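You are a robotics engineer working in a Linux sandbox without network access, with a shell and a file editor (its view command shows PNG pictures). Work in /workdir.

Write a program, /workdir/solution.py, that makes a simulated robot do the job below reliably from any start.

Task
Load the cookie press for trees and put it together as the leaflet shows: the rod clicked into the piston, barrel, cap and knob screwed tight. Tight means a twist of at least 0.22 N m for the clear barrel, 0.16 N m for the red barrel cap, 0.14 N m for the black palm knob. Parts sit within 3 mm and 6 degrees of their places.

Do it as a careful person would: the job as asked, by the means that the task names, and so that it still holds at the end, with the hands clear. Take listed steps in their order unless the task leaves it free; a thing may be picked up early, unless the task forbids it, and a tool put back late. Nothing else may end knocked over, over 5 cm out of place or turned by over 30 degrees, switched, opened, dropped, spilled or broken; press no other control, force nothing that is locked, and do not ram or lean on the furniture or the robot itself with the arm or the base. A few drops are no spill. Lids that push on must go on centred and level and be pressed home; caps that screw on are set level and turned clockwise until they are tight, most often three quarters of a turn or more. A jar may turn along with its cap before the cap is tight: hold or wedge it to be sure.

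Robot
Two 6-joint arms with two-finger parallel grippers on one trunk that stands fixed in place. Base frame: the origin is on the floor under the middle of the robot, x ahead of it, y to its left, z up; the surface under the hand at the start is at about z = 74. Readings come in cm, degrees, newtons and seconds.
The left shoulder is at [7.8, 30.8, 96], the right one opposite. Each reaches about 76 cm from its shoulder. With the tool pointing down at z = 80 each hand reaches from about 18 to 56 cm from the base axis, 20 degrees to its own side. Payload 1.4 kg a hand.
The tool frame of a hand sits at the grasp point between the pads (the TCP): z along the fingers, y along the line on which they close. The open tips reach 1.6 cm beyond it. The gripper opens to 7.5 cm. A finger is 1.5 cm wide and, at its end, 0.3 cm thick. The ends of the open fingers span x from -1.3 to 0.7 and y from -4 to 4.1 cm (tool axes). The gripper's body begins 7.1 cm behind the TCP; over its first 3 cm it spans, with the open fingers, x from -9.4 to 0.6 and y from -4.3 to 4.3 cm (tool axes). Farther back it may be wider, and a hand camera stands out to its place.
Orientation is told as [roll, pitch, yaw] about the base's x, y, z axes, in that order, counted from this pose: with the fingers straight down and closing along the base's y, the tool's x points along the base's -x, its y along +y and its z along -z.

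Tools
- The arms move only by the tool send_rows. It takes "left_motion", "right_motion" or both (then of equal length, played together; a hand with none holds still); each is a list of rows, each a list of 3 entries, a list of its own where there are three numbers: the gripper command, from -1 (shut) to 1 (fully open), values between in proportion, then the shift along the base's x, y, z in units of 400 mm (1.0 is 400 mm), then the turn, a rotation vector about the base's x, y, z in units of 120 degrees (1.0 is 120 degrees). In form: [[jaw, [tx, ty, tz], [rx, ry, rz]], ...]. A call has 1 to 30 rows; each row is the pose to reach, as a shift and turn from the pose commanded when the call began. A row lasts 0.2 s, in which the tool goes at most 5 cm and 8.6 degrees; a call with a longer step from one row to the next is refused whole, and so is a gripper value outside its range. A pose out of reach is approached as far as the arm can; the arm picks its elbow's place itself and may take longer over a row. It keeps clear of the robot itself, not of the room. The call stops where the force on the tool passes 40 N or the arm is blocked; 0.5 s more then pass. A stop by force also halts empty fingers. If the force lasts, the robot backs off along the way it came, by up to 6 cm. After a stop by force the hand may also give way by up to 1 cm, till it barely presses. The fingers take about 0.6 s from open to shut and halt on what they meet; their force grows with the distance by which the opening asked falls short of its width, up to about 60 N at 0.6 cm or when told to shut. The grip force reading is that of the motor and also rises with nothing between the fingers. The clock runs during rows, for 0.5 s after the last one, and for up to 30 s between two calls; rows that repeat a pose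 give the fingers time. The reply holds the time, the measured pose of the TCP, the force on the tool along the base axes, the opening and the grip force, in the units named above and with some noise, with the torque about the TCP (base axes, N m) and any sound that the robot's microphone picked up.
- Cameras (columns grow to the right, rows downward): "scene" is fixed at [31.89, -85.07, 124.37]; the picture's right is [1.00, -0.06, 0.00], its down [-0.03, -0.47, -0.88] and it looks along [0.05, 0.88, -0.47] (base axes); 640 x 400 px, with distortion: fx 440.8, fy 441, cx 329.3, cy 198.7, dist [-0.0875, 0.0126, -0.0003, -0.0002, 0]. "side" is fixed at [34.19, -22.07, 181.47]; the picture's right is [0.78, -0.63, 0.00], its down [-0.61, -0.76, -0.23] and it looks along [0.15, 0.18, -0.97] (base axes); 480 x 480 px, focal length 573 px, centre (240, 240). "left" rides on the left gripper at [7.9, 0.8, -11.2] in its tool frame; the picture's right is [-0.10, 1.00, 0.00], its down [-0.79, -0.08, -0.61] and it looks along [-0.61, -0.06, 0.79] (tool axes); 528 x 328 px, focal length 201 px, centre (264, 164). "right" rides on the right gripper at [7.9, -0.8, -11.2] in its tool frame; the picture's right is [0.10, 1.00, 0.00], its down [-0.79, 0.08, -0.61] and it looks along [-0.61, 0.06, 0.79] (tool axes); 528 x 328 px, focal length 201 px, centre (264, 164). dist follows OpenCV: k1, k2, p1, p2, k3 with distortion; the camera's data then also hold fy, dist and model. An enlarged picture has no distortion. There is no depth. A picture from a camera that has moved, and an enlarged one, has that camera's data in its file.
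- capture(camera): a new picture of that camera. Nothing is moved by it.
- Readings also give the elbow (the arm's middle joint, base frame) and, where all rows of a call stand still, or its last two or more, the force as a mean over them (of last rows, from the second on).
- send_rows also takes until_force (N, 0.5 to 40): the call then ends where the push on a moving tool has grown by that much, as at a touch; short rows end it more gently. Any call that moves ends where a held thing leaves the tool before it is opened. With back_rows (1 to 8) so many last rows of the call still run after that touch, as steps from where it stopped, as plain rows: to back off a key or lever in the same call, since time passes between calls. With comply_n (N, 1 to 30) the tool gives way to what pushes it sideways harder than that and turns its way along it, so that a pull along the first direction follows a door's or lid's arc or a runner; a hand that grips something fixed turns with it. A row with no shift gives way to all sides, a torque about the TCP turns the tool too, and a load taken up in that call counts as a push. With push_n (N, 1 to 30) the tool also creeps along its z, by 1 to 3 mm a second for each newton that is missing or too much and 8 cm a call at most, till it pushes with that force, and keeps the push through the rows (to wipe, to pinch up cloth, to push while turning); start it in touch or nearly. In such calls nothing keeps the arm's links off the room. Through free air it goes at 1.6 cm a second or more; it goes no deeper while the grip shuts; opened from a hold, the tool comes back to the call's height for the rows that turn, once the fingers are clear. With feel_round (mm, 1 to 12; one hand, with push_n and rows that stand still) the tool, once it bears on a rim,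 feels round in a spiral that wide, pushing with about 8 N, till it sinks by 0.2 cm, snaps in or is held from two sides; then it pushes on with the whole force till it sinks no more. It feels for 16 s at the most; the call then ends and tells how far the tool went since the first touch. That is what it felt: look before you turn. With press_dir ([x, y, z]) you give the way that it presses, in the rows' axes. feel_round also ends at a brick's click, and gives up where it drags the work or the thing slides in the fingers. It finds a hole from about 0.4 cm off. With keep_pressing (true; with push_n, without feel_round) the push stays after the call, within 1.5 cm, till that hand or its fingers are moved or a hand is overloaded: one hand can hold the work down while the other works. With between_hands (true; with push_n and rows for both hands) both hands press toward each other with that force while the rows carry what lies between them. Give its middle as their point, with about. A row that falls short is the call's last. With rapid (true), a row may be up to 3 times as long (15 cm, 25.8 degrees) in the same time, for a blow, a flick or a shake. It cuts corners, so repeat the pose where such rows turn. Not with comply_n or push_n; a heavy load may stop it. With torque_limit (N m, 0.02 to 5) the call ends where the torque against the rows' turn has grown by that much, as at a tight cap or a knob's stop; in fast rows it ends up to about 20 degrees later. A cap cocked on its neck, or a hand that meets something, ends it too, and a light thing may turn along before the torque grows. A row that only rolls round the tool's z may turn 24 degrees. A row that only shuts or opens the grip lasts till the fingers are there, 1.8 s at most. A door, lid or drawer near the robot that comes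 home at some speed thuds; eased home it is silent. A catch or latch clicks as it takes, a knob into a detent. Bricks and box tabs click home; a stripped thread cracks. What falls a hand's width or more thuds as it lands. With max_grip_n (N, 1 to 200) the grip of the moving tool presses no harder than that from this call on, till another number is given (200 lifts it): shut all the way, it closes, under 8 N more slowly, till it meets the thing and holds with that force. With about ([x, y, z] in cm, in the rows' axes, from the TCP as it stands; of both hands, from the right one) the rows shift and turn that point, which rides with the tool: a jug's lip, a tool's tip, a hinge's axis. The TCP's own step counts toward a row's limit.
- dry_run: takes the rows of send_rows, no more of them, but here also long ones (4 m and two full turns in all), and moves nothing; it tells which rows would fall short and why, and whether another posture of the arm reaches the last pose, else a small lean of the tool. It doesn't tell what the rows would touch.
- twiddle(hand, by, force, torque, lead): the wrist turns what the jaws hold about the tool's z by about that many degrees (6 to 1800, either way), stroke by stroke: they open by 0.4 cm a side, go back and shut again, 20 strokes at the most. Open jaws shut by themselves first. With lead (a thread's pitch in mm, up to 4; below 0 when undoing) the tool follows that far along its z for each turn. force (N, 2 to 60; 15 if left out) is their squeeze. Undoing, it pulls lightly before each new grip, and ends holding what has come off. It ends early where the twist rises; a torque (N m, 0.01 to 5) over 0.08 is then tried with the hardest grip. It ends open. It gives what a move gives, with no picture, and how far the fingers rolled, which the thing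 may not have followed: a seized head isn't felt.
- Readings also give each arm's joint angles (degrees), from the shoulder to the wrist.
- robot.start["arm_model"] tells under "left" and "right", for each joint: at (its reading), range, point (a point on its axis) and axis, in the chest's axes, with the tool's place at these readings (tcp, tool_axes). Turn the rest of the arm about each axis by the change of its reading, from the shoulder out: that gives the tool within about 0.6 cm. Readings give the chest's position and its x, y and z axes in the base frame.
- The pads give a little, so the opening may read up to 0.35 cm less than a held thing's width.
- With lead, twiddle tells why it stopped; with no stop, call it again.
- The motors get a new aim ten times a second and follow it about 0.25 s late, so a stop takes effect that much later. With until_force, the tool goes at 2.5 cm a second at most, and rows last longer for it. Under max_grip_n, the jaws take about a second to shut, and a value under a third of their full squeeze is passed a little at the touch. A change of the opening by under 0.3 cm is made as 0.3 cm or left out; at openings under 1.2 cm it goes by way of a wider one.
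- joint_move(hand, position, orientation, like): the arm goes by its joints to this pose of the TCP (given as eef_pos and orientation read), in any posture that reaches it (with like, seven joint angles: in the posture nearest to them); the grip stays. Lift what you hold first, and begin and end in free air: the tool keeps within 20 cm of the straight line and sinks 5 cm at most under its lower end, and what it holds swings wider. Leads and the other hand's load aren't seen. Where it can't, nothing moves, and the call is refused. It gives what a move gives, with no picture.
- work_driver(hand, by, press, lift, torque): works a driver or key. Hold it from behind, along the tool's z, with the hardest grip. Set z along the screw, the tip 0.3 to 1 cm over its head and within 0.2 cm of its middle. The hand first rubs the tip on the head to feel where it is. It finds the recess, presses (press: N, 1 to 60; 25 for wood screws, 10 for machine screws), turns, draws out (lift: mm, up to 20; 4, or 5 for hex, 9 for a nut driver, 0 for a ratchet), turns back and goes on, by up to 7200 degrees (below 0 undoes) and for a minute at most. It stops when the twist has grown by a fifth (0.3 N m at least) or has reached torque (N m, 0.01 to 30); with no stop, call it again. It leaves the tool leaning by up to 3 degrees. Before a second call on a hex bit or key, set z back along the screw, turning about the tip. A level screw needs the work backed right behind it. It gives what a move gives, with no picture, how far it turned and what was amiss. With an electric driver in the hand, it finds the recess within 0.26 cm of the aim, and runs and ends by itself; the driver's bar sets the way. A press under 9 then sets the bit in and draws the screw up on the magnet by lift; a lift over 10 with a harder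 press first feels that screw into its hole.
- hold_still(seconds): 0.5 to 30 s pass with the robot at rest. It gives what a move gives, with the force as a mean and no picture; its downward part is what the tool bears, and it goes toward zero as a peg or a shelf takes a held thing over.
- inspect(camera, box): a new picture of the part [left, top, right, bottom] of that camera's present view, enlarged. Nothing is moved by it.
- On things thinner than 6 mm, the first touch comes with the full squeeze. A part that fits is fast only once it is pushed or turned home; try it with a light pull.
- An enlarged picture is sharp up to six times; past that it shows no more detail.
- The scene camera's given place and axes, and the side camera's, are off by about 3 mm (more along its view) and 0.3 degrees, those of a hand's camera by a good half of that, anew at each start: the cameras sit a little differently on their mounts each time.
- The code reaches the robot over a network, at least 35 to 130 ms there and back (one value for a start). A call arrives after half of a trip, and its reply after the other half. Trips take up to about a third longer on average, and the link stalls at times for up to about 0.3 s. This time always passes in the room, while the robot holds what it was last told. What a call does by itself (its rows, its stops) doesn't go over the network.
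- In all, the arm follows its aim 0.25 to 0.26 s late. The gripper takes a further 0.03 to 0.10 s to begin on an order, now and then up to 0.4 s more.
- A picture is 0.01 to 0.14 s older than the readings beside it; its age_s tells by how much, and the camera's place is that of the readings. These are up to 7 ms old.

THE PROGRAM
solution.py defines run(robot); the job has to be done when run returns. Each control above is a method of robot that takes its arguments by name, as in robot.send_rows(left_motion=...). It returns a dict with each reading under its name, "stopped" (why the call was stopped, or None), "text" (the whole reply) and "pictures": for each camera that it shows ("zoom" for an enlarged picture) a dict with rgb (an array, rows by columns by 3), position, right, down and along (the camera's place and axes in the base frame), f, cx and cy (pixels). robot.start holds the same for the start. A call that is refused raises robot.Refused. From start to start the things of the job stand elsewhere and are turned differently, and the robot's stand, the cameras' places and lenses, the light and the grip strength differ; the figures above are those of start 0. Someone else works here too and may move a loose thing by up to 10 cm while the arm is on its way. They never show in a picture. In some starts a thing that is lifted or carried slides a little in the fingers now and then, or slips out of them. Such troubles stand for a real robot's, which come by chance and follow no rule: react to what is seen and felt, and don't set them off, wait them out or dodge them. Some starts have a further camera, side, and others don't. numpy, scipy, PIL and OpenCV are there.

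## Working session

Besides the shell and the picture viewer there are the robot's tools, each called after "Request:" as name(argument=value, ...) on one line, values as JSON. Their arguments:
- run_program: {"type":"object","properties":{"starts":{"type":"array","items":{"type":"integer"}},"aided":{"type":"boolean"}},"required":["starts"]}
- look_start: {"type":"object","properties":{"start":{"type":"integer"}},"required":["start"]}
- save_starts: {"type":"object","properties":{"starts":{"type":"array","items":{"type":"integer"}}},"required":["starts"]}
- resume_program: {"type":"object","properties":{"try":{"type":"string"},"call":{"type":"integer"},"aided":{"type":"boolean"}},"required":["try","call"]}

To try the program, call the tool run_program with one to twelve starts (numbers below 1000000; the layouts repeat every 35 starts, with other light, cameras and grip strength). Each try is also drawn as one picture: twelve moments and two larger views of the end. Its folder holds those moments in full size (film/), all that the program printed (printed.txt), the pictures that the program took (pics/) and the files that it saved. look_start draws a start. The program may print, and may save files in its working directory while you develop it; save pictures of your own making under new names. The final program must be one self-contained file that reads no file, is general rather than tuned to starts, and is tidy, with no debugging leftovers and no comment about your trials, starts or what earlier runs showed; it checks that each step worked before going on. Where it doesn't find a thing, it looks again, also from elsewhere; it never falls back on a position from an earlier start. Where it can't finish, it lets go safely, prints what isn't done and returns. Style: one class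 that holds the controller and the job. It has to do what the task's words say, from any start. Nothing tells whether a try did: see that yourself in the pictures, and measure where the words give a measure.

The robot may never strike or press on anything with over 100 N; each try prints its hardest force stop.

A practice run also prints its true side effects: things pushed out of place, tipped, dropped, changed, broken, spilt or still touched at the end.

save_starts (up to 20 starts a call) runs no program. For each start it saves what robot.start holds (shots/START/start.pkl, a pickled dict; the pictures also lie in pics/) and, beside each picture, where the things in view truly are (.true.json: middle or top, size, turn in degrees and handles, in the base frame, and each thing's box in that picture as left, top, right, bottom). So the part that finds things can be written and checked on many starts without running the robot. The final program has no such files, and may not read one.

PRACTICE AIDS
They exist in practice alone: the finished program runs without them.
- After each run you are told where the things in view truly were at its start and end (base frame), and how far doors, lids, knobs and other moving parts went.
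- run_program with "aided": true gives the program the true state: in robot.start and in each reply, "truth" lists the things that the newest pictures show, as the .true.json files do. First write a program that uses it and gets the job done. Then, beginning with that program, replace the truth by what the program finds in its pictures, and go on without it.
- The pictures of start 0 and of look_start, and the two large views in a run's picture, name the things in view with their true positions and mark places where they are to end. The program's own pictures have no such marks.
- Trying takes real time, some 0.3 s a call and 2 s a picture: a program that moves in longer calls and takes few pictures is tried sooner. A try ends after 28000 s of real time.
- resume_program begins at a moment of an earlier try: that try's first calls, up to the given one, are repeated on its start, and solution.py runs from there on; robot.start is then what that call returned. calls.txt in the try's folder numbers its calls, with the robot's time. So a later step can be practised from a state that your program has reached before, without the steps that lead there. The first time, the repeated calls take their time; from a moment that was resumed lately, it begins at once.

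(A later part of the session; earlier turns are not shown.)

Request:
run_program(starts=[58,59,60,61,62,63,64,65], aided=true)

```text
start 58: the program ran to its end; ended at 1039 s after 810 calls; force stops 0; side effects: none; picture: runs/053_start58/film.png
truly, at the start (base frame, cm): foot ring middle [53.0, 10.1, 75.3], turned -69.0 degrees; green tree disc middle [39.0, 26.0, 76.3], turned -90.0 degrees; dough log middle [51.9, 20.4, 77.8], turned 30.0 degrees; white piston middle [33.3, -26.9, 75.1], turned 158.0 degrees; orange stop collar middle [53.4, -26.2, 75.2], turned 93.0 degrees; clear barrel middle [41.2, -6.5, 76.6], turned -12.0 degrees; steel rod middle [55.0, -17.0, 80.1], turned -90.0 degrees; red barrel cap middle [39.2, 4.1, 75.0], turned -88.0 degrees; black palm knob middle [57.6, -1.3, 75.4], turned -159.0 degrees; pink heart disc middle [39.0, 17.5, 76.3], turned -90.0 degrees; yellow star disc middle [39.0, 34.5, 76.3], turned -90.0 degrees; white coaster middle [54.0, 30.0, 74.3], turned -90.0 degrees
truly, at the end (base frame, cm): foot ring middle [31.0, 1.7, 75.3], turned -144.0 degrees; green tree disc middle [31.0, 1.7, 75.3], turned 179.0 degrees; dough log middle [31.1, 1.8, 79.3], turned -22.0 degrees; white piston middle [31.0, 1.7, 84.2], turned -174.0 degrees; orange stop collar middle [31.0, 1.7, 87.6], turned 113.0 degrees; clear barrel middle [31.0, 1.7, 80.5], turned -173.0 degrees; steel rod middle [31.0, 1.7, 89.4], turned -62.0 degrees; red barrel cap middle [31.0, 1.7, 85.4], turned 31.0 degrees; black palm knob middle [31.0, 1.7, 95.2], turned -150.0 degrees; yellow star disc middle [39.0, 34.5, 76.3], turned -90.0 degrees; pink heart disc middle [39.0, 17.5, 76.3], turned -90.0 degrees; white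 coaster middle [54.0, 30.0, 74.3], turned -90.0 degrees
The cookie press is ready.

start 59: the program ran to its end; ended at 1070 s after 825 calls; force stops 0; side effects: none; picture: runs/053_start59/film.png
truly, at the start (base frame, cm): foot ring middle [31.8, -9.8, 75.3], turned 78.0 degrees; green tree disc middle [29.0, 25.5, 76.3], turned -90.0 degrees; dough log middle [51.9, 1.7, 77.8], turned -115.0 degrees; white piston middle [30.4, 7.7, 75.1], turned -3.0 degrees; orange stop collar middle [19.5, -22.2, 75.2], turned -90.0 degrees; clear barrel middle [22.3, -4.1, 76.6], turned -109.0 degrees; steel rod middle [45.0, -17.0, 80.1], turned -90.0 degrees; red barrel cap middle [31.6, -24.1, 75.0], turned -51.0 degrees; black palm knob middle [44.4, 4.0, 75.4], turned -169.0 degrees; pink heart disc middle [29.0, 17.5, 76.3], turned -90.0 degrees; yellow star disc middle [29.0, 34.5, 76.3], turned -90.0 degrees; white coaster middle [44.0, 30.0, 74.3], turned -90.0 degrees
truly, at the end (base frame, cm): foot ring middle [34.3, 3.1, 75.3], turned 28.0 degrees; green tree disc middle [34.2, 3.1, 75.3], turned -129.0 degrees; dough log middle [34.1, 3.2, 79.3], turned -171.0 degrees; white piston middle [34.2, 3.1, 84.2], turned -37.0 degrees; orange stop collar middle [34.3, 3.1, 87.6], turned -158.0 degrees; clear barrel middle [34.3, 3.1, 80.5], turned 151.0 degrees; steel rod middle [34.2, 3.1, 89.4], turned -108.0 degrees; red barrel cap middle [34.3, 3.1, 85.4], turned -164.0 degrees; black palm knob middle [34.2, 3.1, 95.2], turned 167.0 degrees; yellow star disc middle [29.0, 34.5, 76.3], turned -90.0 degrees; pink heart disc middle [29.0, 17.5, 76.3], turned -90.0 degrees; white coaster middle [44.0, 30.0, 74.3], turned -90.0 degrees
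Trouble with 'screw the barrel tight': the barrel is the wrong way up
The cookie press is ready.

start 60: the program ran to its end; ended at 1217 s after 926 calls; force stops 0; side effects: none; picture: runs/053_start60/film.png
truly, at the start (base frame, cm): foot ring middle [46.1, -17.2, 75.3], turned 166.0 degrees; green tree disc middle [39.0, 36.0, 76.3], turned -90.0 degrees; dough log middle [58.9, 17.1, 77.8], turned -93.0 degrees; white piston middle [36.8, -29.5, 75.1], turned 126.0 degrees; orange stop collar middle [44.0, 11.3, 75.2], turned -62.0 degrees; clear barrel middle [32.3, 10.5, 76.6], turned 58.0 degrees; steel rod middle [55.0, -7.0, 80.1], turned -90.0 degrees; red barrel cap middle [36.5, -5.1, 75.0], turned -168.0 degrees; black palm knob middle [57.8, -18.8, 75.4], turned -44.0 degrees; yellow star disc middle [39.0, 44.5, 76.3], turned -90.0 degrees; pink heart disc middle [39.0, 27.5, 76.3], turned -90.0 degrees; white coaster middle [54.0, 40.0, 74.3], turned -90.0 degrees
truly, at the end (base frame, cm): foot ring middle [30.2, -6.1, 75.3], turned 42.0 degrees; green tree disc middle [30.3, -6.1, 75.3], turned 154.0 degrees; dough log middle [30.4, -6.0, 79.3], turned -154.0 degrees; white piston middle [30.3, -6.1, 84.2], turned 173.0 degrees; orange stop collar middle [30.3, -6.1, 87.6], turned -68.0 degrees; clear barrel middle [30.2, -6.1, 80.5], turned 44.0 degrees; steel rod middle [30.3, -6.1, 89.4], turned -82.0 degrees; red barrel cap middle [30.2, -6.1, 85.4], turned -119.0 degrees; black palm knob middle [30.3, -6.1, 95.2], turned -47.0 degrees; yellow star disc middle [39.0, 44.5, 76.3], turned -90.0 degrees; pink heart disc middle [39.0, 27.5, 76.3], turned -90.0 degrees; white coaster middle [54.0, 40.0, 74.3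], turned -90.0 degrees
Trouble with 'screw the knob tight': the knob does not sit in its place
The cookie press is ready.

start 61: the program ran to its end; ended at 1161 s after 1048 calls; force stops 0; side effects: none; picture: runs/053_start61/film.png
truly, at the start (base frame, cm): foot ring middle [34.8, -6.4, 75.3], turned -30.0 degrees; green tree disc middle [28.9, 25.6, 76.3], turned -94.0 degrees; dough log middle [37.9, 20.6, 77.8], turned 27.0 degrees; white piston middle [45.2, -31.1, 75.1], turned 130.0 degrees; orange stop collar middle [48.9, -14.4, 75.2], turned -134.0 degrees; clear barrel middle [40.3, 9.1, 76.6], turned 132.0 degrees; steel rod middle [45.0, -17.0, 80.1], turned -90.0 degrees; red barrel cap middle [26.5, -33.3, 75.0], turned -120.0 degrees; black palm knob middle [25.3, -7.4, 75.4], turned -80.0 degrees; pink heart disc middle [29.0, 17.5, 76.3], turned -90.0 degrees; yellow star disc middle [29.0, 34.5, 76.3], turned -90.0 degrees; white coaster middle [44.0, 30.0, 74.3], turned -90.0 degrees; leaflet middle [68.9, 7.7, 87.3], turned -79.0 degrees
truly, at the end (base frame, cm): foot ring middle [34.6, -7.9, 75.3], turned -83.0 degrees; green tree disc middle [34.5, -7.8, 75.3], turned 176.0 degrees; dough log middle [34.5, -7.9, 79.3], turned -46.0 degrees; white piston middle [34.5, -7.9, 84.2], turned 158.0 degrees; orange stop collar middle [34.5, -7.9, 87.6], turned -133.0 degrees; clear barrel middle [34.6, -7.9, 80.5], turned -151.0 degrees; steel rod middle [34.5, -7.9, 89.4], turned -81.0 degrees; red barrel cap middle [34.6, -7.9, 85.4], turned 36.0 degrees; black palm knob middle [34.5, -7.9, 95.7], turned 122.0 degrees; pink heart disc middle [29.0, 17.5, 76.3], turned -90.0 degrees; leaflet middle [68.9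, 7.7, 87.3], turned -79.0 degrees
Trouble with 'screw the barrel tight': the barrel is the wrong way up
Trouble with 'screw the knob tight': the right hand can't turn the knob
Trouble with 'screw the knob tight': the left arm finds no free way
Trouble with 'screw the knob tight': the left arm finds no free way
Trouble with 'screw the knob tight': the left arm finds no free way
Trouble with 'screw the knob tight': the left arm finds no free way
Trouble with 'screw the knob tight': the left arm finds no free way
Trouble with 'screw the knob tight': the left arm finds no free way
Trouble with 'screw the knob tight': the left arm finds no free way
Trouble with 'clear the hands': the left arm finds no free way
Trouble with 'clear the hands': the left arm finds no free way
Trouble with 'clear the hands': the left arm finds no free way
Trouble with 'clear the hands': the left arm finds no free way
Trouble with 'clear the hands': the left arm finds no free way
Trouble with 'clear the hands': the left arm finds no free way
Trouble with 'clear the hands': the left arm finds no free way
Trouble with 'clear the hands': the left arm finds no free way
Not done: screw the knob tight

start 62: the program ran to its end; ended at 1076 s after 797 calls; force stops 0; side effects: none; picture: runs/053_start62/film.png
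truly, at the start (base frame, cm): foot ring middle [22.6, 2.6, 75.3], turned -125.0 degrees; green tree disc middle [29.0, 36.2, 76.3], turned -93.0 degrees; dough log middle [57.1, 41.9, 77.8], turned -54.0 degrees; white piston middle [30.0, -8.5, 75.1], turned 33.0 degrees; orange stop collar middle [26.4, -23.1, 75.2], turned 13.0 degrees; clear barrel middle [50.3, 14.7, 76.6], turned -16.0 degrees; steel rod middle [45.0, -7.0, 80.1], turned -90.0 degrees; red barrel cap middle [45.1, 1.7, 75.0], turned 161.0 degrees; black palm knob middle [41.4, -16.2, 75.4], turned 12.0 degrees; pink heart disc middle [29.0, 27.5, 76.3], turned -90.0 degrees; yellow star disc middle [29.0, 44.5, 76.3], turned -90.0 degrees; white coaster middle [44.0, 40.0, 74.3], turned -90.0 degrees
truly, at the end (base frame, cm): foot ring middle [34.3, 7.6, 75.3], turned 135.0 degrees; green tree disc middle [34.4, 7.5, 75.3], turned 93.0 degrees; dough log middle [34.5, 7.5, 79.3], turned -177.0 degrees; white piston middle [34.3, 7.6, 84.2], turned -7.0 degrees; orange stop collar middle [34.3, 7.6, 87.6], turned 45.0 degrees; clear barrel middle [34.3, 7.6, 80.5], turned -166.0 degrees; steel rod middle [34.3, 7.6, 89.4], turned -125.0 degrees; red barrel cap middle [34.3, 7.6, 85.4], turned 164.0 degrees; black palm knob middle [34.3, 7.6, 95.2], turned 22.0 degrees; yellow star disc middle [29.0, 44.5, 76.3], turned -90.0 degrees; pink heart disc middle [29.0, 27.5, 76.3], turned -90.0 degrees; white coaster middle [44.0, 40.0, 74.3], turned -90.0 degrees
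Trouble with 'screw the barrel tight': the barrel has been moved
The cookie press is ready.

start 63: the program ran to its end; ended at 1403 s after 1169 calls; force stops 0; side effects: none; picture: runs/053_start63/film.png
truly, at the start (base frame, cm): foot ring middle [29.8, -7.9, 75.3], turned 174.0 degrees; green tree disc middle [34.0, 31.0, 76.3], turned -90.0 degrees; dough log middle [40.0, 13.1, 77.8], turned 173.0 degrees; white piston middle [31.6, -22.5, 75.1], turned -36.0 degrees; orange stop collar middle [46.0, -29.1, 75.2], turned 158.0 degrees; clear barrel middle [54.2, 12.3, 76.6], turned 161.0 degrees; steel rod middle [50.0, -12.0, 80.1], turned -90.0 degrees; red barrel cap middle [56.0, -20.1, 75.0], turned 111.0 degrees; black palm knob middle [47.5, 2.4, 75.4], turned 94.0 degrees; yellow star disc middle [34.0, 39.5, 76.3], turned -90.0 degrees; pink heart disc middle [34.0, 22.5, 76.3], turned -90.0 degrees; white coaster middle [49.0, 35.0, 74.3], turned -90.0 degrees
truly, at the end (base frame, cm): foot ring middle [29.4, -11.2, 75.3], turned 84.0 degrees; green tree disc middle [29.4, -11.2, 75.3], turned 107.0 degrees; dough log middle [29.6, -11.1, 79.3], turned 121.0 degrees; white piston middle [29.5, -11.2, 84.2], turned -33.0 degrees; orange stop collar middle [29.5, -11.1, 87.6], turned -174.0 degrees; clear barrel middle [29.4, -11.2, 80.5], turned -80.0 degrees; steel rod middle [29.5, -11.2, 89.4], turned -101.0 degrees; red barrel cap middle [29.4, -11.2, 85.4], turned 106.0 degrees; black palm knob middle [29.5, -11.2, 95.2], turned 70.0 degrees; yellow star disc middle [34.0, 39.5, 76.3], turned -90.0 degrees; pink heart disc middle [34.0, 22.5, 76.3], turned -90.0 degrees; white coaster middle [49.0, 35.0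, 74.3], turned -90.0 degrees
Trouble with 'screw the barrel tight': the barrel slipped out of the left hand
Trouble with 'screw the cap tight': the right arm finds no free way
Trouble with 'screw the knob tight': the knob does not go in
The cookie press is ready.

start 64: the program ran to its end; ended at 1130 s after 892 calls; force stops 0; side effects: none; picture: runs/053_start64/film.png
truly, at the start (base frame, cm): foot ring middle [46.3, -0.7, 75.3], turned 20.0 degrees; green tree disc middle [34.0, 21.0, 76.3], turned -90.0 degrees; dough log middle [49.5, 11.9, 77.8], turned 78.0 degrees; white piston middle [49.3, -26.8, 75.1], turned 81.0 degrees; orange stop collar middle [31.9, -28.5, 75.2], turned -35.0 degrees; clear barrel middle [37.8, -5.7, 76.6], turned 86.0 degrees; steel rod middle [50.0, -22.0, 80.1], turned -90.0 degrees; red barrel cap middle [26.0, -47.4, 75.0], turned -155.0 degrees; black palm knob middle [35.3, -40.9, 75.4], turned -167.0 degrees; yellow star disc middle [34.0, 29.5, 76.3], turned -90.0 degrees; white coaster middle [49.0, 25.0, 74.3], turned -90.0 degrees; pink heart disc middle [34.0, 12.5, 76.3], turned -90.0 degrees
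truly, at the end (base frame, cm): foot ring middle [28.6, 4.0, 75.3], turned -115.0 degrees; green tree disc middle [28.5, 4.0, 75.3], turned 88.0 degrees; dough log middle [28.6, 3.9, 79.3], turned -18.0 degrees; white piston middle [28.7, 4.0, 84.2], turned 160.0 degrees; orange stop collar middle [28.6, 4.0, 87.6], turned -60.0 degrees; clear barrel middle [28.6, 4.0, 80.5], turned 100.0 degrees; steel rod middle [28.6, 4.0, 89.4], turned -115.0 degrees; red barrel cap middle [28.6, 4.0, 85.4], turned 121.0 degrees; black palm knob middle [28.6, 4.0, 95.2], turned -99.0 degrees; yellow star disc middle [34.0, 29.5, 76.3], turned -90.0 degrees; pink heart disc middle [34.0, 12.5, 76.3], turned -90.0 degrees; white coaster middle [49.0, 25.0, 74.3], turned -90.0 degrees
Trouble with 'stand the foot ring up': the ring has been moved
Trouble with 'stand the foot ring up': the ring has been moved
Trouble with 'screw the barrel tight': the right arm finds no free way
The cookie press is ready.

start 65: the program ran to its end; ended at 1179 s after 893 calls; force stops 0; side effects: none; picture: runs/053_start65/film.png
truly, at the start (base frame, cm): foot ring middle [52.7, -15.6, 75.3], turned -151.0 degrees; green tree disc middle [39.0, 21.0, 76.3], turned -90.0 degrees; dough log middle [30.5, 7.7, 77.8], turned -59.0 degrees; white piston middle [38.9, -36.1, 75.1], turned -118.0 degrees; orange stop collar middle [42.5, -24.8, 75.2], turned -47.0 degrees; clear barrel middle [53.5, 9.8, 76.6], turned -19.0 degrees; steel rod middle [55.0, -22.0, 80.1], turned -90.0 degrees; red barrel cap middle [47.0, -36.6, 75.0], turned 175.0 degrees; black palm knob middle [39.5, -15.9, 75.4], turned -126.0 degrees; pink heart disc middle [39.0, 12.5, 76.3],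 turned -90.0 degrees; yellow star disc middle [39.0, 29.5, 76.3], turned -90.0 degrees; white coaster middle [54.0, 25.0, 74.3], turned -90.0 degrees
truly, at the end (base frame, cm): foot ring middle [29.4, -7.0, 75.3], turned 83.0 degrees; green tree disc middle [29.4, -7.1, 75.3], turned 173.0 degrees; dough log middle [29.4, -6.9, 79.3], turned -89.0 degrees; white piston middle [29.4, -6.9, 84.2], turned -131.0 degrees; orange stop collar middle [29.4, -7.0, 87.6], turned -11.0 degrees; clear barrel middle [29.4, -7.0, 80.5], turned 179.0 degrees; steel rod middle [29.4, -6.9, 89.4], turned -29.0 degrees; red barrel cap middle [29.4, -7.0, 85.4], turned 180.0 degrees; black palm knob middle [29.4, -6.9, 95.2], turned -111.0 degrees; yellow star disc middle [39.0, 29.5, 76.3], turned -90.0 degrees; pink heart disc middle [39.0, 12.5, 76.3], turned -90.0 degrees; white coaster middle [54.0, 25.0, 74.3], turned -90.0 degrees
Trouble with 'screw the barrel tight': the barrel is the wrong way up
Trouble with 'put the piston in': the piston has been moved
The cookie press is ready.
```

```bash
cd /workdir && for d in runs/053_*; do echo == $d; grep -E "^(REMOV|TROUBLE|END |CRASH|SHORT|REFUSED)" $d/log.txt | cut -c1-260 | uniq -c | head -16; done
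```

```text
== runs/053_start58
      1 REMOVAL [ 31. -11.  74.]
      1 REMOVED ring c[ 31.64 -11.53  75.31] tilt 0.1 true [32.3, -11.4, 75.3] tilt 0 yaw -111.0
      1 REMOVAL [30.  2. 74.]
      1 REMOVED ring c[30.27  1.74 75.31] tilt 0.2 true [31.0, 1.7, 75.3] tilt 0 yaw -142.0
      1 END t1038 calls 810
== runs/053_start59
      1 TROUBLE the barrel is the wrong way up | mind_ends:2141 < mind_ends:113 < set_on_thread:2151 < screw_on:2187
      1 SHORT []
      1 REMOVAL None
      1 REMOVAL [34.  3. 74.]
      1 REMOVED ring c[34.41  2.67 75.31] tilt 0.2 true [34.3, 3.1, 75.3] tilt 0 yaw 28.0
      1 END t1070 calls 825
== runs/053_start60
      1 REMOVAL [31.  6. 74.]
      1 REMOVED ring c[31.45  6.48 75.31] tilt 0.2 true [31.8, 6.3, 75.3] tilt 0 yaw 25.0
      1 REMOVAL [29. -6. 74.]
      1 REMOVED ring c[29.64 -5.94 75.3 ] tilt 0.1 true [30.2, -6.0, 75.3] tilt 0 yaw 44.0
      1 TROUBLE the knob does not sit in its place | confirm_seat:1933 < screw_on:2209
      1 END t1217 calls 926
== runs/053_start61
      1 TROUBLE the barrel is the wrong way up | mind_ends:2141 < mind_ends:113 < set_on_thread:2151 < screw_on:2187
      1 REMOVAL [35.  1. 74.]
      1 REMOVED ring c[35.34  1.49 75.29] tilt 0.2 true [34.5, 1.3, 75.3] tilt 0 yaw -64.0
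      1 REMOVAL [38. -7. 74.]
      1 REMOVED ring c[38.06 -7.06 75.3 ] tilt 0.0 true [37.2, -6.9, 75.3] tilt 0 yaw -82.0
      6 SHORT []
      1 TROUBLE the right hand can't turn the knob | run_down:2170 < screw_on:2199
      1 SHORT []
      1 TROUBLE the left arm finds no free way | travel:1269 < park:1277 < release:2129 < screw_on:2192
      3 SHORT []
      1 TROUBLE the left arm finds no free way | travel:1269 < park:1277 < release:2129 < screw_on:2192
      1 SHORT []
      1 TROUBLE the left arm finds no free way | travel:1269 < park:1277 < release:2129 < screw_on:2192
      1 SHORT ['the left forearm leant on something, up to 5 N']
      1 TROUBLE the left arm finds no free way | travel:1269 < park:1277 < release:2129 < screw_on:2192
      1 SHORT []
== runs/053_start62
      1 SHORT []
      1 TROUBLE the barrel has been moved | take:1551 < take:95 < fetch:1759 < fetch:126 < insert:1862 < set_on_thread:2144 < screw_on:2187
      1 REMOVAL [34.  6. 74.]
      1 REMOVED ring c[34.15  6.53 75.31] tilt 0.2 true [34.4, 7.2, 75.3] tilt 0 yaw 147.0
      1 REMOVAL None
      1 END t1076 calls 797
== runs/053_start63
      1 TROUBLE the barrel slipped out of the left hand | mind_load:1135 < play:1104 < play:121 < follow:1149 < travel:1267 < bring:1597 < set_down:1616 < set_down:104 < put_aside:1658 < fetch:1749 < fetch:126 < insert:1862 < set_on_thread:2144 < screw_on:2187
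      1 REMOVAL [34.  3. 74.]
      1 REMOVED ring c[34.    2.67 75.3 ] tilt 0.1 true [33.9, 2.8, 75.3] tilt 0 yaw 117.0
      1 SHORT []
      1 TROUBLE the right arm finds no free way | travel:1269 < bring:1597 < insert:1863 < set_on_thread:2144 < screw_on:2187
      1 REMOVAL [ 29. -11.  74.]
      1 REMOVED ring c[ 29.25 -11.31  75.3 ] tilt 0.1 true [29.4, -11.1, 75.3] tilt 0 yaw 84.0
      1 TROUBLE the knob does not go in | insert:1874 < set_on_thread:2144 < screw_on:2187
      1 END t1403 calls 1169
== runs/053_start64
      2 TROUBLE the ring has been moved | take:1551 < take:95 < fetch:1759 < fetch:126 < place_ring:2227
      1 TROUBLE the right arm finds no free way | travel:1269 < park:1277 < release:2129 < stand_stack:2097 < last_stroke:2121 < last_stroke:119 < screw_on:2200
      1 REMOVAL [34. -8. 74.]
      1 REMOVED ring c[34.2  -8.22 75.3 ] tilt 0.1 true [34.5, -7.9, 75.3] tilt 0 yaw -56.0
      1 REMOVAL [28.  4. 74.]
      1 REMOVED ring c[28.42  4.03 75.3 ] tilt 0.1 true [28.6, 4.1, 75.3] tilt 0 yaw -113.0
      1 END t1130 calls 892
== runs/053_start65
      1 TROUBLE the barrel is the wrong way up | mind_ends:2141 < mind_ends:113 < set_on_thread:2151 < screw_on:2187
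      1 REMOVAL [30.  7. 74.]
      1 REMOVED ring c[30.39  6.89 75.3 ] tilt 0.1 true [30.1, 6.9, 75.3] tilt 0 yaw 72.0
      1 TROUBLE the piston has been moved | take:1551 < take:95 < fetch:1759 < fetch:126 < insert:1862 < drop_in:1916
      1 REMOVAL [29. -7. 74.]
      1 REMOVED ring c[29.54 -7.3  75.3 ] tilt 0.0 true [29.4, -7.0, 75.3] tilt 0 yaw 83.0
      1 END t1179 calls 893
```

```bash
cd /workdir && awk '/STEP 9/{f=1} f' runs/053_start61/log.txt | grep -v "^STALE" | grep -E "^#|^[A-Z]|YAWS" | cut -c1-330 | sed -e 's/ T \[[^]]*\]//' | awk '/REGRIP/{r++} r>=1' | head -120 | cut -c1-260 | awk 'NR<=12 || /stopped|TROUBLE|REGRIP|YAWS|SHORT/' | head -70
```

```text
REGRIP knob right 75
#839 t981 send r n2 j0.61 d[0. 0. 0.]  p [37.15, -8.41, 97.84] F [2.0, 0.3, 0.4] w 6.1 g 0.1  
#841 t984 send r n12 j0.61 d[ 0.01 -0.3  -0.83]  p [37.18, -8.56, 96.91] F [3.4, 2.9, 2.3] w 6.1 g 0.0  
#843 t986 send r n2 j0.61 d[ 0.19 -0.16  0.1 ]  p [37.27, -8.74, 97.17] F [-1.5, -0.9, -0.5] w 6.1 g 0.1  
#844 t987 send r n2 j-1.00 d[0. 0. 0.] {'max_grip_n': 60} p [37.31, -8.77, 97.14] F [0.0, 0.4, 1.2] w 3.98 g 59.8  
  YAWS knob y-52.0 z94.5 xy[37.2, -6.8]| rod y-79.0 z83.9 xy[37.2, -6.8]| est h 10.68
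#845 t991 send r n23 j-1.00 d[ 0.03  0.56 -1.05]  p [37.21, -8.34, 96.9] F [0.5, -0.5, 5.0] w 3.98 g 60.1  {'right hand out of reach, approached as far as the arm can': 'row 15 (row 15: the arm would meet the other arm; short by 0.1 cm and 9.0 degrees)'}
SHORT []
REGRIP knob right 75
#846 t992 send r n2 j-1.00 d[0.24 0.16 0.99]  p [37.19, -8.3, 96.94] F [-0.3, -0.8, 0.0] w 3.98 g 59.4  
#847 t993 send r n2 j0.61 d[0. 0. 0.]  p [37.22, -8.33, 96.93] F [0.1, 0.2, 0.3] w 6.08 g 0.0  
#851 t997 send r n14 j0.61 d[ 0.09 -0.47  0.04]  p [37.15, -8.72, 97.07] F [4.2, 1.4, 1.9] w 6.08 g 0.0  
  YAWS knob y-145.0 z94.4 xy[37.3, -6.8]| rod y-80.0 z83.9 xy[37.2, -6.8]| est h 10.63
SHORT []
REGRIP knob right 75
  YAWS knob y129.0 z94.4 xy[37.2, -6.8]| rod y-80.0 z83.9 xy[37.2, -6.8]| est h 10.60
SHORT []
REGRIP knob right 75
  YAWS knob y40.0 z94.4 xy[37.2, -6.8]| rod y-80.0 z83.9 xy[37.2, -6.8]| est h 10.57
SHORT []
REGRIP knob right 75
  YAWS knob y-55.0 z94.3 xy[37.2, -6.8]| rod y-80.0 z83.9 xy[37.2, -6.8]| est h 10.54
SHORT []
REGRIP knob right 75
  YAWS knob y-144.0 z94.3 xy[37.2, -6.8]| rod y-80.0 z83.9 xy[37.2, -6.8]| est h 10.50
SHORT []
TROUBLE the right hand can't turn the knob | run_down:2170 < screw_on:2199
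SHORT []
TROUBLE the left arm finds no free way | travel:1269 < park:1277 < release:2129 < screw_on:2192
SHORT []
SHORT []
SHORT []
TROUBLE the left arm finds no free way | travel:1269 < park:1277 < release:2129 < screw_on:2192
SHORT []
TROUBLE the left arm finds no free way | travel:1269 < park:1277 < release:2129 < screw_on:2192
SHORT ['the left forearm leant on something, up to 5 N']
TROUBLE the left arm finds no free way | travel:1269 < park:1277 < release:2129 < screw_on:2192
SHORT []
TROUBLE the left arm finds no free way | travel:1269 < park:1277 < release:2129 < screw_on:2192
SHORT []
TROUBLE the left arm finds no free way | travel:1269 < park:1277 < release:2129 < screw_on:2192
TROUBLE the left arm finds no free way | travel:1269 < park:1277 < release:2129 < screw_on:2192
TROUBLE the left arm finds no free way | travel:1269 < park:1277 < stand_back:2281
```

View /workdir/runs/053_start61/film.png

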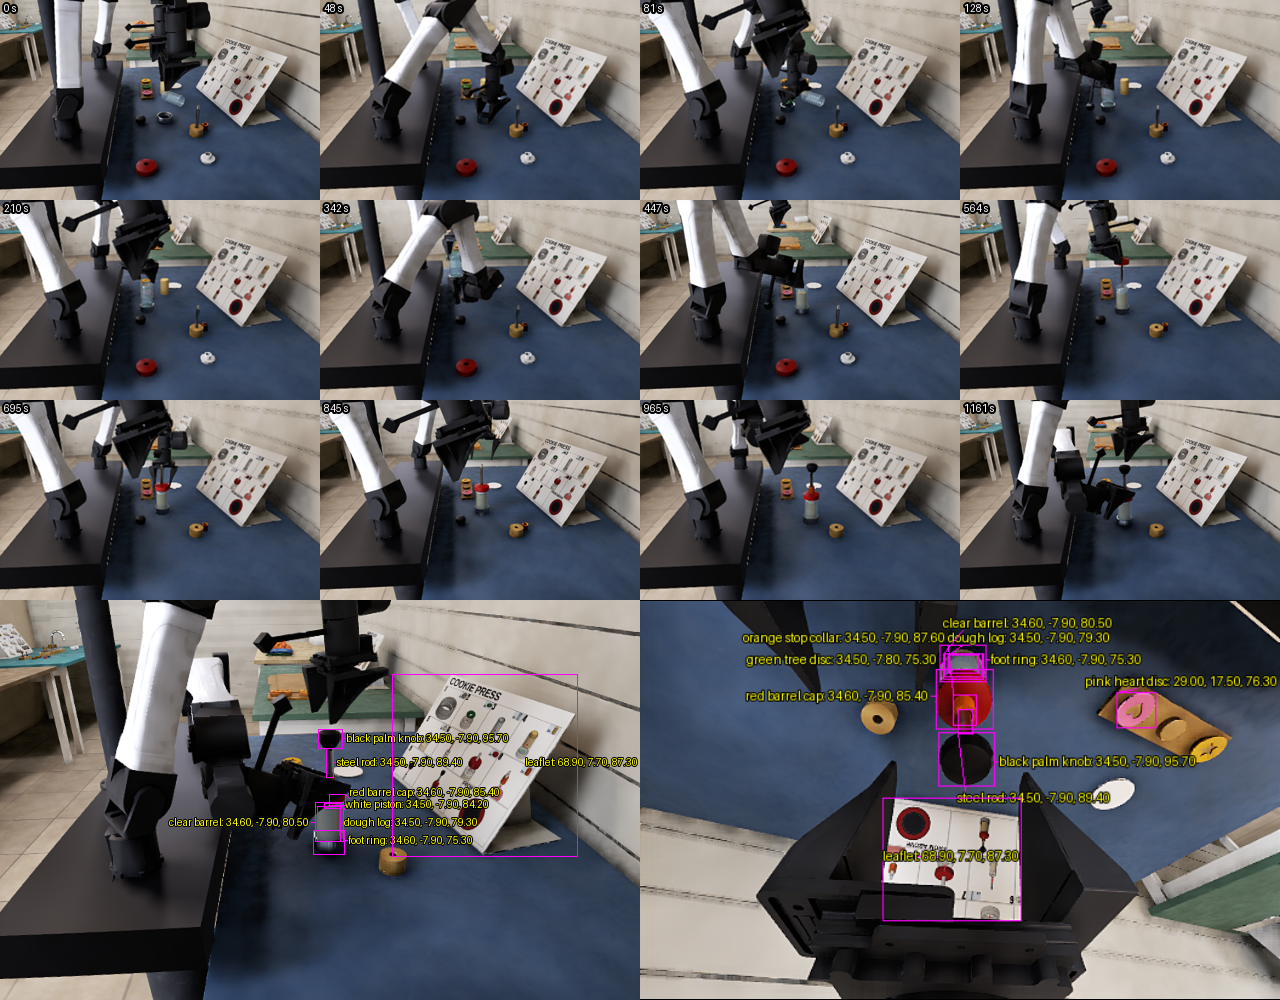

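```bash
cd /workdir && awk '/STEP 9/{f=1} f' runs/053_start61/log.txt | grep -v "^STALE" | grep -E "^#|^[A-Z]" | sed -e 's/ T \[[^]]*\]//' -e "s/hand out of reach, approached as far as the arm can//" > /tmp/l61.txt; grep -n "REGRIP" /tmp/l61.txt | head -1; awk '/REGRIP/{exit} {print}' /tmp/l61.txt | tail -16 | cut -c1-200; echo ...; grep "meet\|short by" /tmp/l61.txt | head -7 | cut -c1-220;  echo ...; awk '/can.t turn/{f=1} f' /tmp/l61.txt | head -44 | cut -c1-250
```

```text
42:REGRIP knob right 75
#812 t951 send l n3 j-1.00 d[ 1.2  -1.22  2.76]  p [37.52, -5.24, 96.38] F [-2.2, 1.2, -2.8] w 4.0 g 35.8  
#813 t953 send l n2 j0.60 d[0. 0. 0.]  p [37.39, -5.11, 96.4] F [-0.6, 0.7, -1.1] w 6.01 g 0.0  
#814 t954 send l n4 j0.60 d[0.01 0.01 3.96]  p [37.44, -5.08, 100.81] F [-2.1, 2.0, -1.6] w 6.01 g 0.1  
#815 t958 send l n14 j0.60 d[-12.22  42.45   4.73]  p [25.47, 37.55, 105.29] F [1.3, 0.7, 1.2] w 6.01 g 0.1  
#816 t959 send l n2 j0.09 d[0. 0. 0.]  p [25.34, 37.5, 105.28] F [0.0, -0.2, 0.8] w 4.12 g 0.0  
#817 t965 send l n24 j0.09 d[  9.95 -43.73   0.55]  p [35.38, -5.94, 106.14] F [-1.1, 6.0, -0.9] w 4.12 g 0.1  
#818 t966 send l n4 j0.09 d[ -1.56  -1.83 -12.48]  p [33.83, -7.94, 93.84] F [-0.4, 3.8, 1.0] w 4.12 g 0.1  
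#824 t969 send l n4 j0.09 d[ 2.03  0.46 -1.82]  p [35.69, -7.64, 91.53] F [-0.1, -2.0, 0.8] w 4.12 g 0.0  
#830 t971 send l n4 j0.09 d[ 2.32  0.89 -0.65]  p [38.03, -6.75, 90.59] F [-0.1, -0.7, -0.1] w 4.12 g 0.1  
#831 t972 send l n2 j0.09 d[-0.12  0.22  0.29]  p [37.98, -6.63, 90.87] F [0.3, -0.7, -0.5] w 4.12 g 0.0  
#832 t973 send l n2 j0.09 d[-0.07  0.1   0.01]  p [37.91, -6.47, 91.04] F [0.5, -0.1, -0.2] w 4.12 g 0.2  
#833 t974 send l n2 j-1.00 d[0. 0. 0.] {'max_grip_n': 60} p [37.89, -6.49, 91.05] F [0.7, -0.2, -0.9] w 1.09 g 60.2  
#834 t975 send r n2 j0.61 d[0. 0. 0.]  p [25.57, -37.25, 105.65] F [-1.0, -0.7, 1.1] w 6.1 g 0.0  
#835 t978 send r n10 j0.61 d[11.62 28.82 -5.  ]  p [37.29, -8.4, 100.71] F [2.9, 2.1, 2.0] w 6.1 g 0.1  
#837 t979 send r n3 j0.61 d[-0.11 -0.05 -1.04]  p [37.11, -8.6, 99.44] F [-3.9, -2.6, -1.5] w 6.1 g 0.1  
#838 t980 send r n3 j0.61 d[ 0.05  0.19 -1.8 ]  p [37.16, -8.42, 97.85] F [3.5, 1.8, 1.7] w 6.1 g 0.0  
...
#845 t991 send r n23 j-1.00 d[ 0.03  0.56 -1.05]  p [37.21, -8.34, 96.9] F [0.5, -0.5, 5.0] w 3.98 g 60.1  {'right ': 'row 15 (row 15: the arm would meet the other arm; short by 0.1 cm and 9.0 degrees)'}
#855 t1004 send r n23 j-1.00 d[-0.09  0.53 -1.05]  p [37.3, -8.49, 96.67] F [1.6, 1.8, 6.5] w 3.98 g 60.3  {'right ': 'row 15 (row 15: the arm would meet the other arm; short by 0.0 cm and 8.0 degrees)'}
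#865 t1016 send r n23 j-1.00 d[ 0.    0.37 -0.95]  p [37.38, -8.47, 96.7] F [-1.0, -0.7, 4.0] w 3.99 g 59.7  {'right ': 'row 15 (row 15: the arm would meet the other arm; short by 0.0 cm and 7.0 degrees)'}
#874 t1028 send r n23 j-1.00 d[ 0.08  0.44 -0.98]  p [37.24, -8.5, 96.77] F [-0.4, -0.3, 3.4] w 4.0 g 59.8  {'right ': 'row 15 (row 15: the arm would meet the other arm; short by 0.1 cm and 7.0 degrees)'}
#883 t1039 send r n23 j-1.00 d[ 0.21  0.38 -1.09]  p [37.29, -8.51, 96.73] F [0.4, 0.5, 5.3] w 3.98 g 60.2  {'right ': 'row 15 (row 15: the arm would meet the other arm; short by 0.0 cm and 7.0 degrees)'}
#894 t1052 send r n23 j-1.00 d[ 0.25  0.12 -1.19]  p [37.32, -8.43, 96.53] F [-0.5, -0.2, 5.3] w 3.99 g 60.3  {'right ': 'row 15 (row 15: the arm would meet the other arm; short by 0.1 cm and 8.0 degrees)'}
#926 t1066 send l n4 j-0.05 d[-3.93 -1.41  2.27]  p [29.74, -9.47, 95.55] F [1.0, 7.0, -0.9] w 3.58 g 0.0  {'left ': 'row 3 (row 3: the arm would meet the other arm; short by 0.7 cm and 1.0 degrees)'}
...
TROUBLE the right hand can't turn the knob | run_down:2170 < screw_on:2199
#895 t1053 send l n2 j-1.00 d[-0.08 -0.35 -0.65]  p [37.88, -6.71, 90.98] F [-0.5, 3.3, 1.0] w 1.08 g 60.1  
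#896 t1054 send r n2 j-1.00 d[0.25 0.04 1.  ]  p [37.32, -8.45, 96.57] F [2.3, 1.5, 2.1] w 3.99 g 59.8  
#897 t1055 send l n2 j-0.05 d[0. 0. 0.]  p [37.86, -6.76, 90.91] F [-0.6, 1.1, 0.5] w 3.58 g 0.0  
#898 t1057 send l n5 j-0.05 d[-5.55 -1.88  3.1 ]  p [33.73, -7.04, 91.84] F [7.4, 8.3, -2.2] w 3.58 g 0.0  
#899 t1058 send r n3 j-1.00 d[-1.27 -0.47  0.18]  p [35.33, -9.26, 96.81] F [-3.1, -1.2, 0.9] w 4.0 g 60.7  
#900 t1059 send r n2 j0.73 d[0. 0. 0.]  p [34.87, -9.42, 96.84] F [-2.1, -0.3, 0.8] w 6.5 g 0.1  
#901 t1060 send r n4 j0.73 d[ 0.01 -0.02  4.  ]  p [36.0, -8.92, 100.63] F [-3.9, -2.4, -1.5] w 6.5 g 0.1  
#926 t1066 send l n4 j-0.05 d[-3.93 -1.41  2.27]  p [29.74, -9.47, 95.55] F [1.0, 7.0, -0.9] w 3.58 g 0.0  {'left ': 'row 3 (row 3: the arm would meet the other arm; short by 0.7 cm and 1.0 degrees)'}
SHORT []
#927 t1069 send l n6 j-0.05 d[ 4.16 -0.01 -4.44]  p [33.52, -9.85, 91.02] F [-0.3, -2.6, 0.5] w 3.58 g 0.1  {'the left forearm leant on something, up to 8 N': ''}
TROUBLE the left arm finds no free way | travel:1269 < park:1277 < release:2129 < screw_on:2192
#928 t1070 send l n2 j-0.05 d[-0.31 -0.37 -0.24]  p [33.36, -10.0, 90.7] F [-0.8, 0.6, 0.9] w 3.58 g 0.1  
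#929 t1071 send l n2 j0.62 d[0. 0. 0.]  p [33.38, -10.05, 90.74] F [0.6, 1.1, 0.1] w 6.08 g 0.0  
#930 t1073 send l n9 j0.62 d[ 0.09  0.06 14.83]  p [32.63, -10.33, 96.31] F [-2.6, -8.6, -5.7] w 6.08 g 0.0  {'left ': 'row 6 (row 6: the arm would meet the other arm; short by 2.2 cm and 2.0 degrees)'}
SHORT []
#931 t1074 send r n2 j0.73 d[-0.89 -0.62  0.26]  p [35.09, -9.72, 101.05] F [2.7, 2.7, 3.7] w 6.5 g 0.1  
#932 t1075 send r n2 j1.00 d[0. 0. 0.]  p [35.08, -9.69, 101.05] F [0.4, 0.3, 2.0] w 7.5 g 0.1  
#933 t1076 send l n4 j0.62 d[-3.69 -1.24  2.09]  p [32.62, -10.23, 96.45] F [-2.0, -0.9, -6.0] w 6.08 g 0.1  {'left ': 'row 1 (row 1: the arm would meet the other arm; short by 0.5 cm and 0.0 degrees)'}
SHORT []
#944 t1079 send l n4 j0.62 d[-3.62 -1.24  2.06]  p [32.63, -10.23, 96.46] F [-2.1, -0.7, -5.8] w 6.08 g 0.0  {'left ': 'row 1 (row 1: the arm would meet the other arm; short by 0.7 cm and 0.0 degrees)'}
SHORT []
#945 t1081 send l n6 j0.62 d[ 3.35  3.45 -3.7 ]  p [36.81, -6.58, 95.51] F [0.9, -4.8, 0.2] w 6.08 g 0.0  
TROUBLE the left arm finds no free way | travel:1269 < park:1277 < release:2129 < screw_on:2192
#946 t1082 send l n2 j0.62 d[0.27 0.01 0.  ]  p [36.92, -6.66, 95.18] F [-0.3, -1.6, 0.6] w 6.08 g 0.0  
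#947 t1083 send l n2 j1.00 d[0. 0. 0.]  p [36.87, -6.55, 95.05] F [0.2, 0.7, 0.2] w 7.48 g 0.1  
#948 t1085 send l n6 j1.00 d[-5.96 -1.98  3.18]  p [31.61, -7.63, 96.86] F [3.8, 8.9, -1.5] w 7.48 g 0.1  
#949 t1086 send r n3 j1.00 d[-1.43 -0.77  0.28]  p [33.12, -10.63, 101.37] F [1.1, 2.2, 1.9] w 7.5 g 0.1  
#950 t1087 send r n2 j1.00 d[0. 0. 0.]  p [33.12, -10.64, 101.36] F [-0.9, 0.7, 2.0] w 7.5 g 0.0  
#951 t1088 send l n4 j1.00 d[-3.31 -1.21  1.83]  p [29.37, -8.97, 97.97] F [-0.1, 1.6, -1.2] w 7.48 g 0.0  {'left ': 'row 3 (row 3: the arm would meet the other arm; short by 1.4 cm and 4.0 degrees)'}
SHORT []
#962 t1093 send l n6 j1.00 d[ 4.16 -0.03 -4.44]  p [33.26, -9.26, 94.96] F [-0.3, -1.5, 0.8] w 7.48 g 0.0  {'the left forearm leant on something, up to 5 N': ''}
TROUBLE the left arm finds no free way | travel:1269 < park:1277 < release:2129 < screw_on:2192
#963 t1094 send l n2 j1.00 d[-0.21  0.02  0.13]  p [33.26, -9.19, 94.84] F [0.1, -0.7, -0.1] w 7.48 g 0.0  
#964 t1095 send l n2 j1.00 d[0. 0. 0.]  p [33.26, -9.19, 94.84] F [-0.9, -1.1, -0.5] w 7.48 g 0.3  
#965 t1096 send l n5 j1.00 d[-4.82 -1.43  2.57]  p [30.31, -9.84, 97.0] F [0.3, 3.2, -0.1] w 7.48 g 0.1  {'left ': 'row 4 (row 4: the arm would meet the other arm; short by 1.0 cm and 1.0 degrees)', 'the left forearm leant on something, up to 5 N': '
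SHORT ['the left forearm leant on something, up to 5 N']
#966 t1097 send r n2 j1.00 d[0. 0. 0.]  p [33.44, -10.4, 101.36] F [-1.0, 0.9, -0.2] w 7.5 g 0.1  
#977 t1102 send l n6 j1.00 d[ 4.16 -0.03 -4.46]  p [33.95, -10.21, 92.46] F [0.2, 0.0, 0.7] w 7.48 g 0.0  
TROUBLE the left arm finds no free way | travel:1269 < park:1277 < release:2129 < screw_on:2192
#978 t1103 send l n2 j1.00 d[-0.11  0.08  0.14]  p [33.84, -10.16, 92.51] F [-0.3, 1.6, 0.3] w 7.48 g 0.1  
#979 t1104 send l n2 j1.00 d[0. 0. 0.]  p [33.84, -10.16, 92.51] F [0.4, 1.8, 0.5] w 7.48 g 0.2  
#980 t1105 send l n4 j1.00 d[-4.06 -1.21  2.17]  p [30.55, -11.01, 94.52] F [-0.5, 2.8, 0.0] w 7.48 g 0.1  {'left ': 'row 4 (row 4: the arm would meet the other arm; short by 0.6 cm and 0.0 degrees)'}
SHORT []
```

```bash
cd /workdir && for r in 053_start59 053_start62 053_start63 053_start64 052_start53; do echo == $r; grep -B3 -A2 -E "^SHORT|no free way" runs/$r/log.txt | grep -E "^#|^TROUBLE" | sed -e 's/ T \[[^]]*\]//' -e "s/hand out of reach, approached as far as the arm can//" | cut -c1-240; done; echo; grep -B14 "does not sit" runs/053_start60/log.txt | grep -v STALE | cut -c1-200
```

```text
== 053_start59
#189 t216 send r n2 j0.88 d[0. 0. 0.]  p [34.33, -5.93, 84.29] F [0.2, 0.0, -1.3] w 7.06 g 0.2  
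#190 t218 send r n5 j0.88 d[-5.3  -3.03  3.32]  p [30.45, -8.05, 87.06] F [2.6, 1.1, -2.6] w 7.06 g 0.0  {'right ': "row 4 (row 4: the arm would meet the robot's body; short by 0.7 cm and 0.0 degrees)"}
#191 t219 send r n2 j0.88 d[0. 0. 0.]  p [30.46, -8.05, 87.06] F [1.0, 0.7, -1.0] w 7.06 g 0.0  
#192 t222 send r n11 j0.88 d[4.13 2.41 2.8 ]  p [34.48, -5.61, 89.95] F [0.9, 1.8, 0.5] w 7.06 g 0.0  
== 053_start62
#41 t50 send l n4 j1.00 d[-0.75 -0.1  -3.75]  p [22.57, 2.32, 77.82] F [-0.7, 2.1, 0.5] w 7.49 g 0.0  
#43 t52 send l n4 j1.00 d[-0.17 -0.06 -1.18]  p [22.44, 2.29, 77.32] F [-0.7, 0.8, 0.8] w 7.49 g 0.0  {'left ': "row 3 (row 3: the arm would meet the robot's body; short by 0.5 cm and 0.0 degrees)"}
#44 t52 send l n2 j1.00 d[ 0.07  0.01 -0.69]  p [22.54, 2.21, 76.7] F [-0.6, 0.7, -0.3] w 7.49 g 0.2  
#45 t55 send l n2 j-1.00 d[0. 0. 0.] {'max_grip_n': 30} p [22.43, 2.32, 76.6] F [-0.8, 0.2, -0.4] w 5.86 g 30.3  
== 053_start63
#443 t524 send r n4 j-1.00 d[ 0.01 -0.02  4.99]  p [55.57, -20.22, 80.7] F [0.9, 0.0, -1.8] w 5.88 g 35.0  
#445 t526 send r n19 j-1.00 d[-21.76  23.    19.1 ]  p [56.89, -20.26, 101.46] F [-7.2, 0.6, -4.0] w 5.88 g 34.8  {'right ': 'row 7 (row 7: joint 4 at its end (1 is at the shoulder); short by 1.3 cm and 1.0 degrees)'}
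TROUBLE the right arm finds no free way | travel:1269 < bring:1597 < insert:1863 < set_on_thread:2144 < screw_on:2187
#446 t528 send r n2 j-1.00 d[ 0.51 -0.16 -0.37]  p [56.89, -20.38, 101.09] F [3.6, -0.5, 0.9] w 5.88 g 35.1  
#447 t529 send l n2 j1.00 d[0. 0. 0.]  p [25.99, 37.9, 105.89] F [-0.3, -0.7, -0.9] w 7.5 g 0.0  
== 053_start64
#252 t316 send r n2 j1.00 d[0. 0. 0.]  p [29.93, -1.24, 85.81] F [0.2, 0.3, -0.3] w 7.48 g 0.1  
#253 t317 send r n5 j1.00 d[ 3.23 -6.1   0.9 ]  p [32.84, -6.85, 86.79] F [2.8, -0.3, -1.3] w 7.48 g 0.0  
#254 t320 send r n6 j1.00 d[-3.46  3.46  3.75]  p [29.68, -4.02, 90.25] F [2.2, -1.6, -1.0] w 7.48 g 0.0  
TROUBLE the right arm finds no free way | travel:1269 < park:1277 < release:2129 < stand_stack:2097 < last_stroke:2121 < last_stroke:119 < screw_on:2200
#255 t321 send r n2 j1.00 d[-0.08 -0.16 -0.19]  p [29.67, -4.06, 90.25] F [2.7, -0.9, -1.4] w 7.52 g 0.1  
#256 t322 send r n2 j1.00 d[0. 0. 0.]  p [29.68, -4.06, 90.24] F [0.3, -0.6, -0.3] w 7.52 g 0.1  
== 052_start53
#225 t280 send r n2 j1.00 d[0. 0. 0.]  p [26.08, -37.84, 105.54] F [-0.6, 0.0, 0.3] w 7.51 g 0.1  
TROUBLE the right arm finds no free way | travel:1269 < steady:2043 < last_stroke:2093 < last_stroke:119 < screw_on:2172
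#226 t282 send l n2 j-1.00 d[ 0.08  0.06 -0.43]  p [29.84, 1.99, 95.99] F [-0.6, -0.1, -0.9] w 5.0 g 56.5  
#227 t283 send r n2 j1.00 d[-0.03  0.05 -0.28]  p [26.08, -37.81, 105.38] F [0.5, -0.5, 1.8] w 7.51 g 0.1  

  @855 right knob sup 0.88 sur 9 m0.8 sh1.0 d[-0.39 -0.27  0.09] r[ 1.61 -2.6   0.68] knob c[29.2  -6.6  95.23] tilt 2.8 true [29.7, -6.5, 95.2] tilt 3 yaw -21.0 0.11s
#856 t1137 send r n10 j0.61 d[-0.08  0.66  0.12]  p [29.48, -7.02, 96.57] F [-1.6, -2.3, -1.7] T [0.04, -0.06, 0.0] w 6.08 g 0.0  
#857 t1138 send r n4 j0.61 d[ 0.02 -0.06  4.03]  p [29.45, -7.16, 100.55] F [-0.7, -0.7, -0.4] T [0.04, -0.01, -0.02] w 6.08 g 0.1  
#858 t1139 send l n2 j-1.00 d[-0.11 -0.29  0.09]  p [28.83, -6.82, 90.85] F [0.9, -0.6, -0.4] T [0.03, -0.01, -0.04] w 1.09 g 58.5  
#859 t1141 send l n2 j-0.04 d[0. 0. 0.]  p [28.85, -6.83, 90.89] F [0.0, -0.6, 0.5] T [0.02, 0.02, 0.01] w 3.59 g 0.0  
#860 t1142 send l n5 j-0.04 d[3.05 5.57 0.94]  p [31.68, -1.32, 92.02] F [-5.4, -0.3, 1.7] T [-0.04, 0.01, 0.05] w 3.59 g 0.1  
#861 t1147 send l n18 j-0.04 d[-5.14 39.67 14.31]  p [26.79, 38.3, 106.15] F [1.1, 1.9, 2.3] T [-0.05, -0.01, -0.04] w 3.59 g 0.0  
  @862 right ring sup 0.64 sur 1 m1.0 sh0.5 d[-0.19  0.13  0.07] r[0.17 0.15 0.01] ring c[29.85 -6.   75.39] tilt 2.7 true [30.2, -6.1, 75.3] tilt 0 yaw 42.0 0.08s
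  @863 right knob sup 0.28 sur 8 m0.5 sh1.0 REJECT d[ 0.07 -0.26  0.1 ] r[0.64 0.26 0.53] knob c[29.08 -6.54 95.24] tilt 2.7 true [30.3, -6.1, 95.2] tilt 0 yaw -21.0 0.07s
  @864 right collar sup 0.37 sur 10 m0.7 sh0.8 REJECT d[ 0.17  0.02 -0.08] r[ 0.12  0.95 -3.23] collar c[29.38 -6.35 87.69] tilt 2.7 true [30.3, -6.1, 87.6] tilt 0 yaw -68.0 0.09s
  @865 right cap sup 0.39 sur 21 m1.0 sh0.9 REJECT d[0.14 0.02 0.22] r[-0.34  1.24 -1.01] cap c[29.46 -6.27 85.44] tilt 2.7 true [30.2, -6.1, 85.4] tilt 0 yaw -119.0 0.09s
  @866 right knob sup 0.28 sur 7 m0.6 sh1.0 REJECT d[ 0.07 -0.26  0.09] r[0.64 0.27 0.54] knob c[29.08 -6.54 95.24] tilt 2.7 true [30.3, -6.1, 95.2] tilt 0 yaw -21.0 0.08s
  @867 scene knob sup 0.67 sur 31 m0.7 sh1.0 REJECT d[0.72 0.43 0.01] r[-1.    1.39  0.28] knob c[29.08 -6.54 95.24] tilt 2.7 true [30.3, -6.1, 95.2] tilt 0 yaw -21.0 0.09s
FORGET knob lose
TROUBLE the knob does not sit in its place | confirm_seat:1933 < screw_on:2209
```

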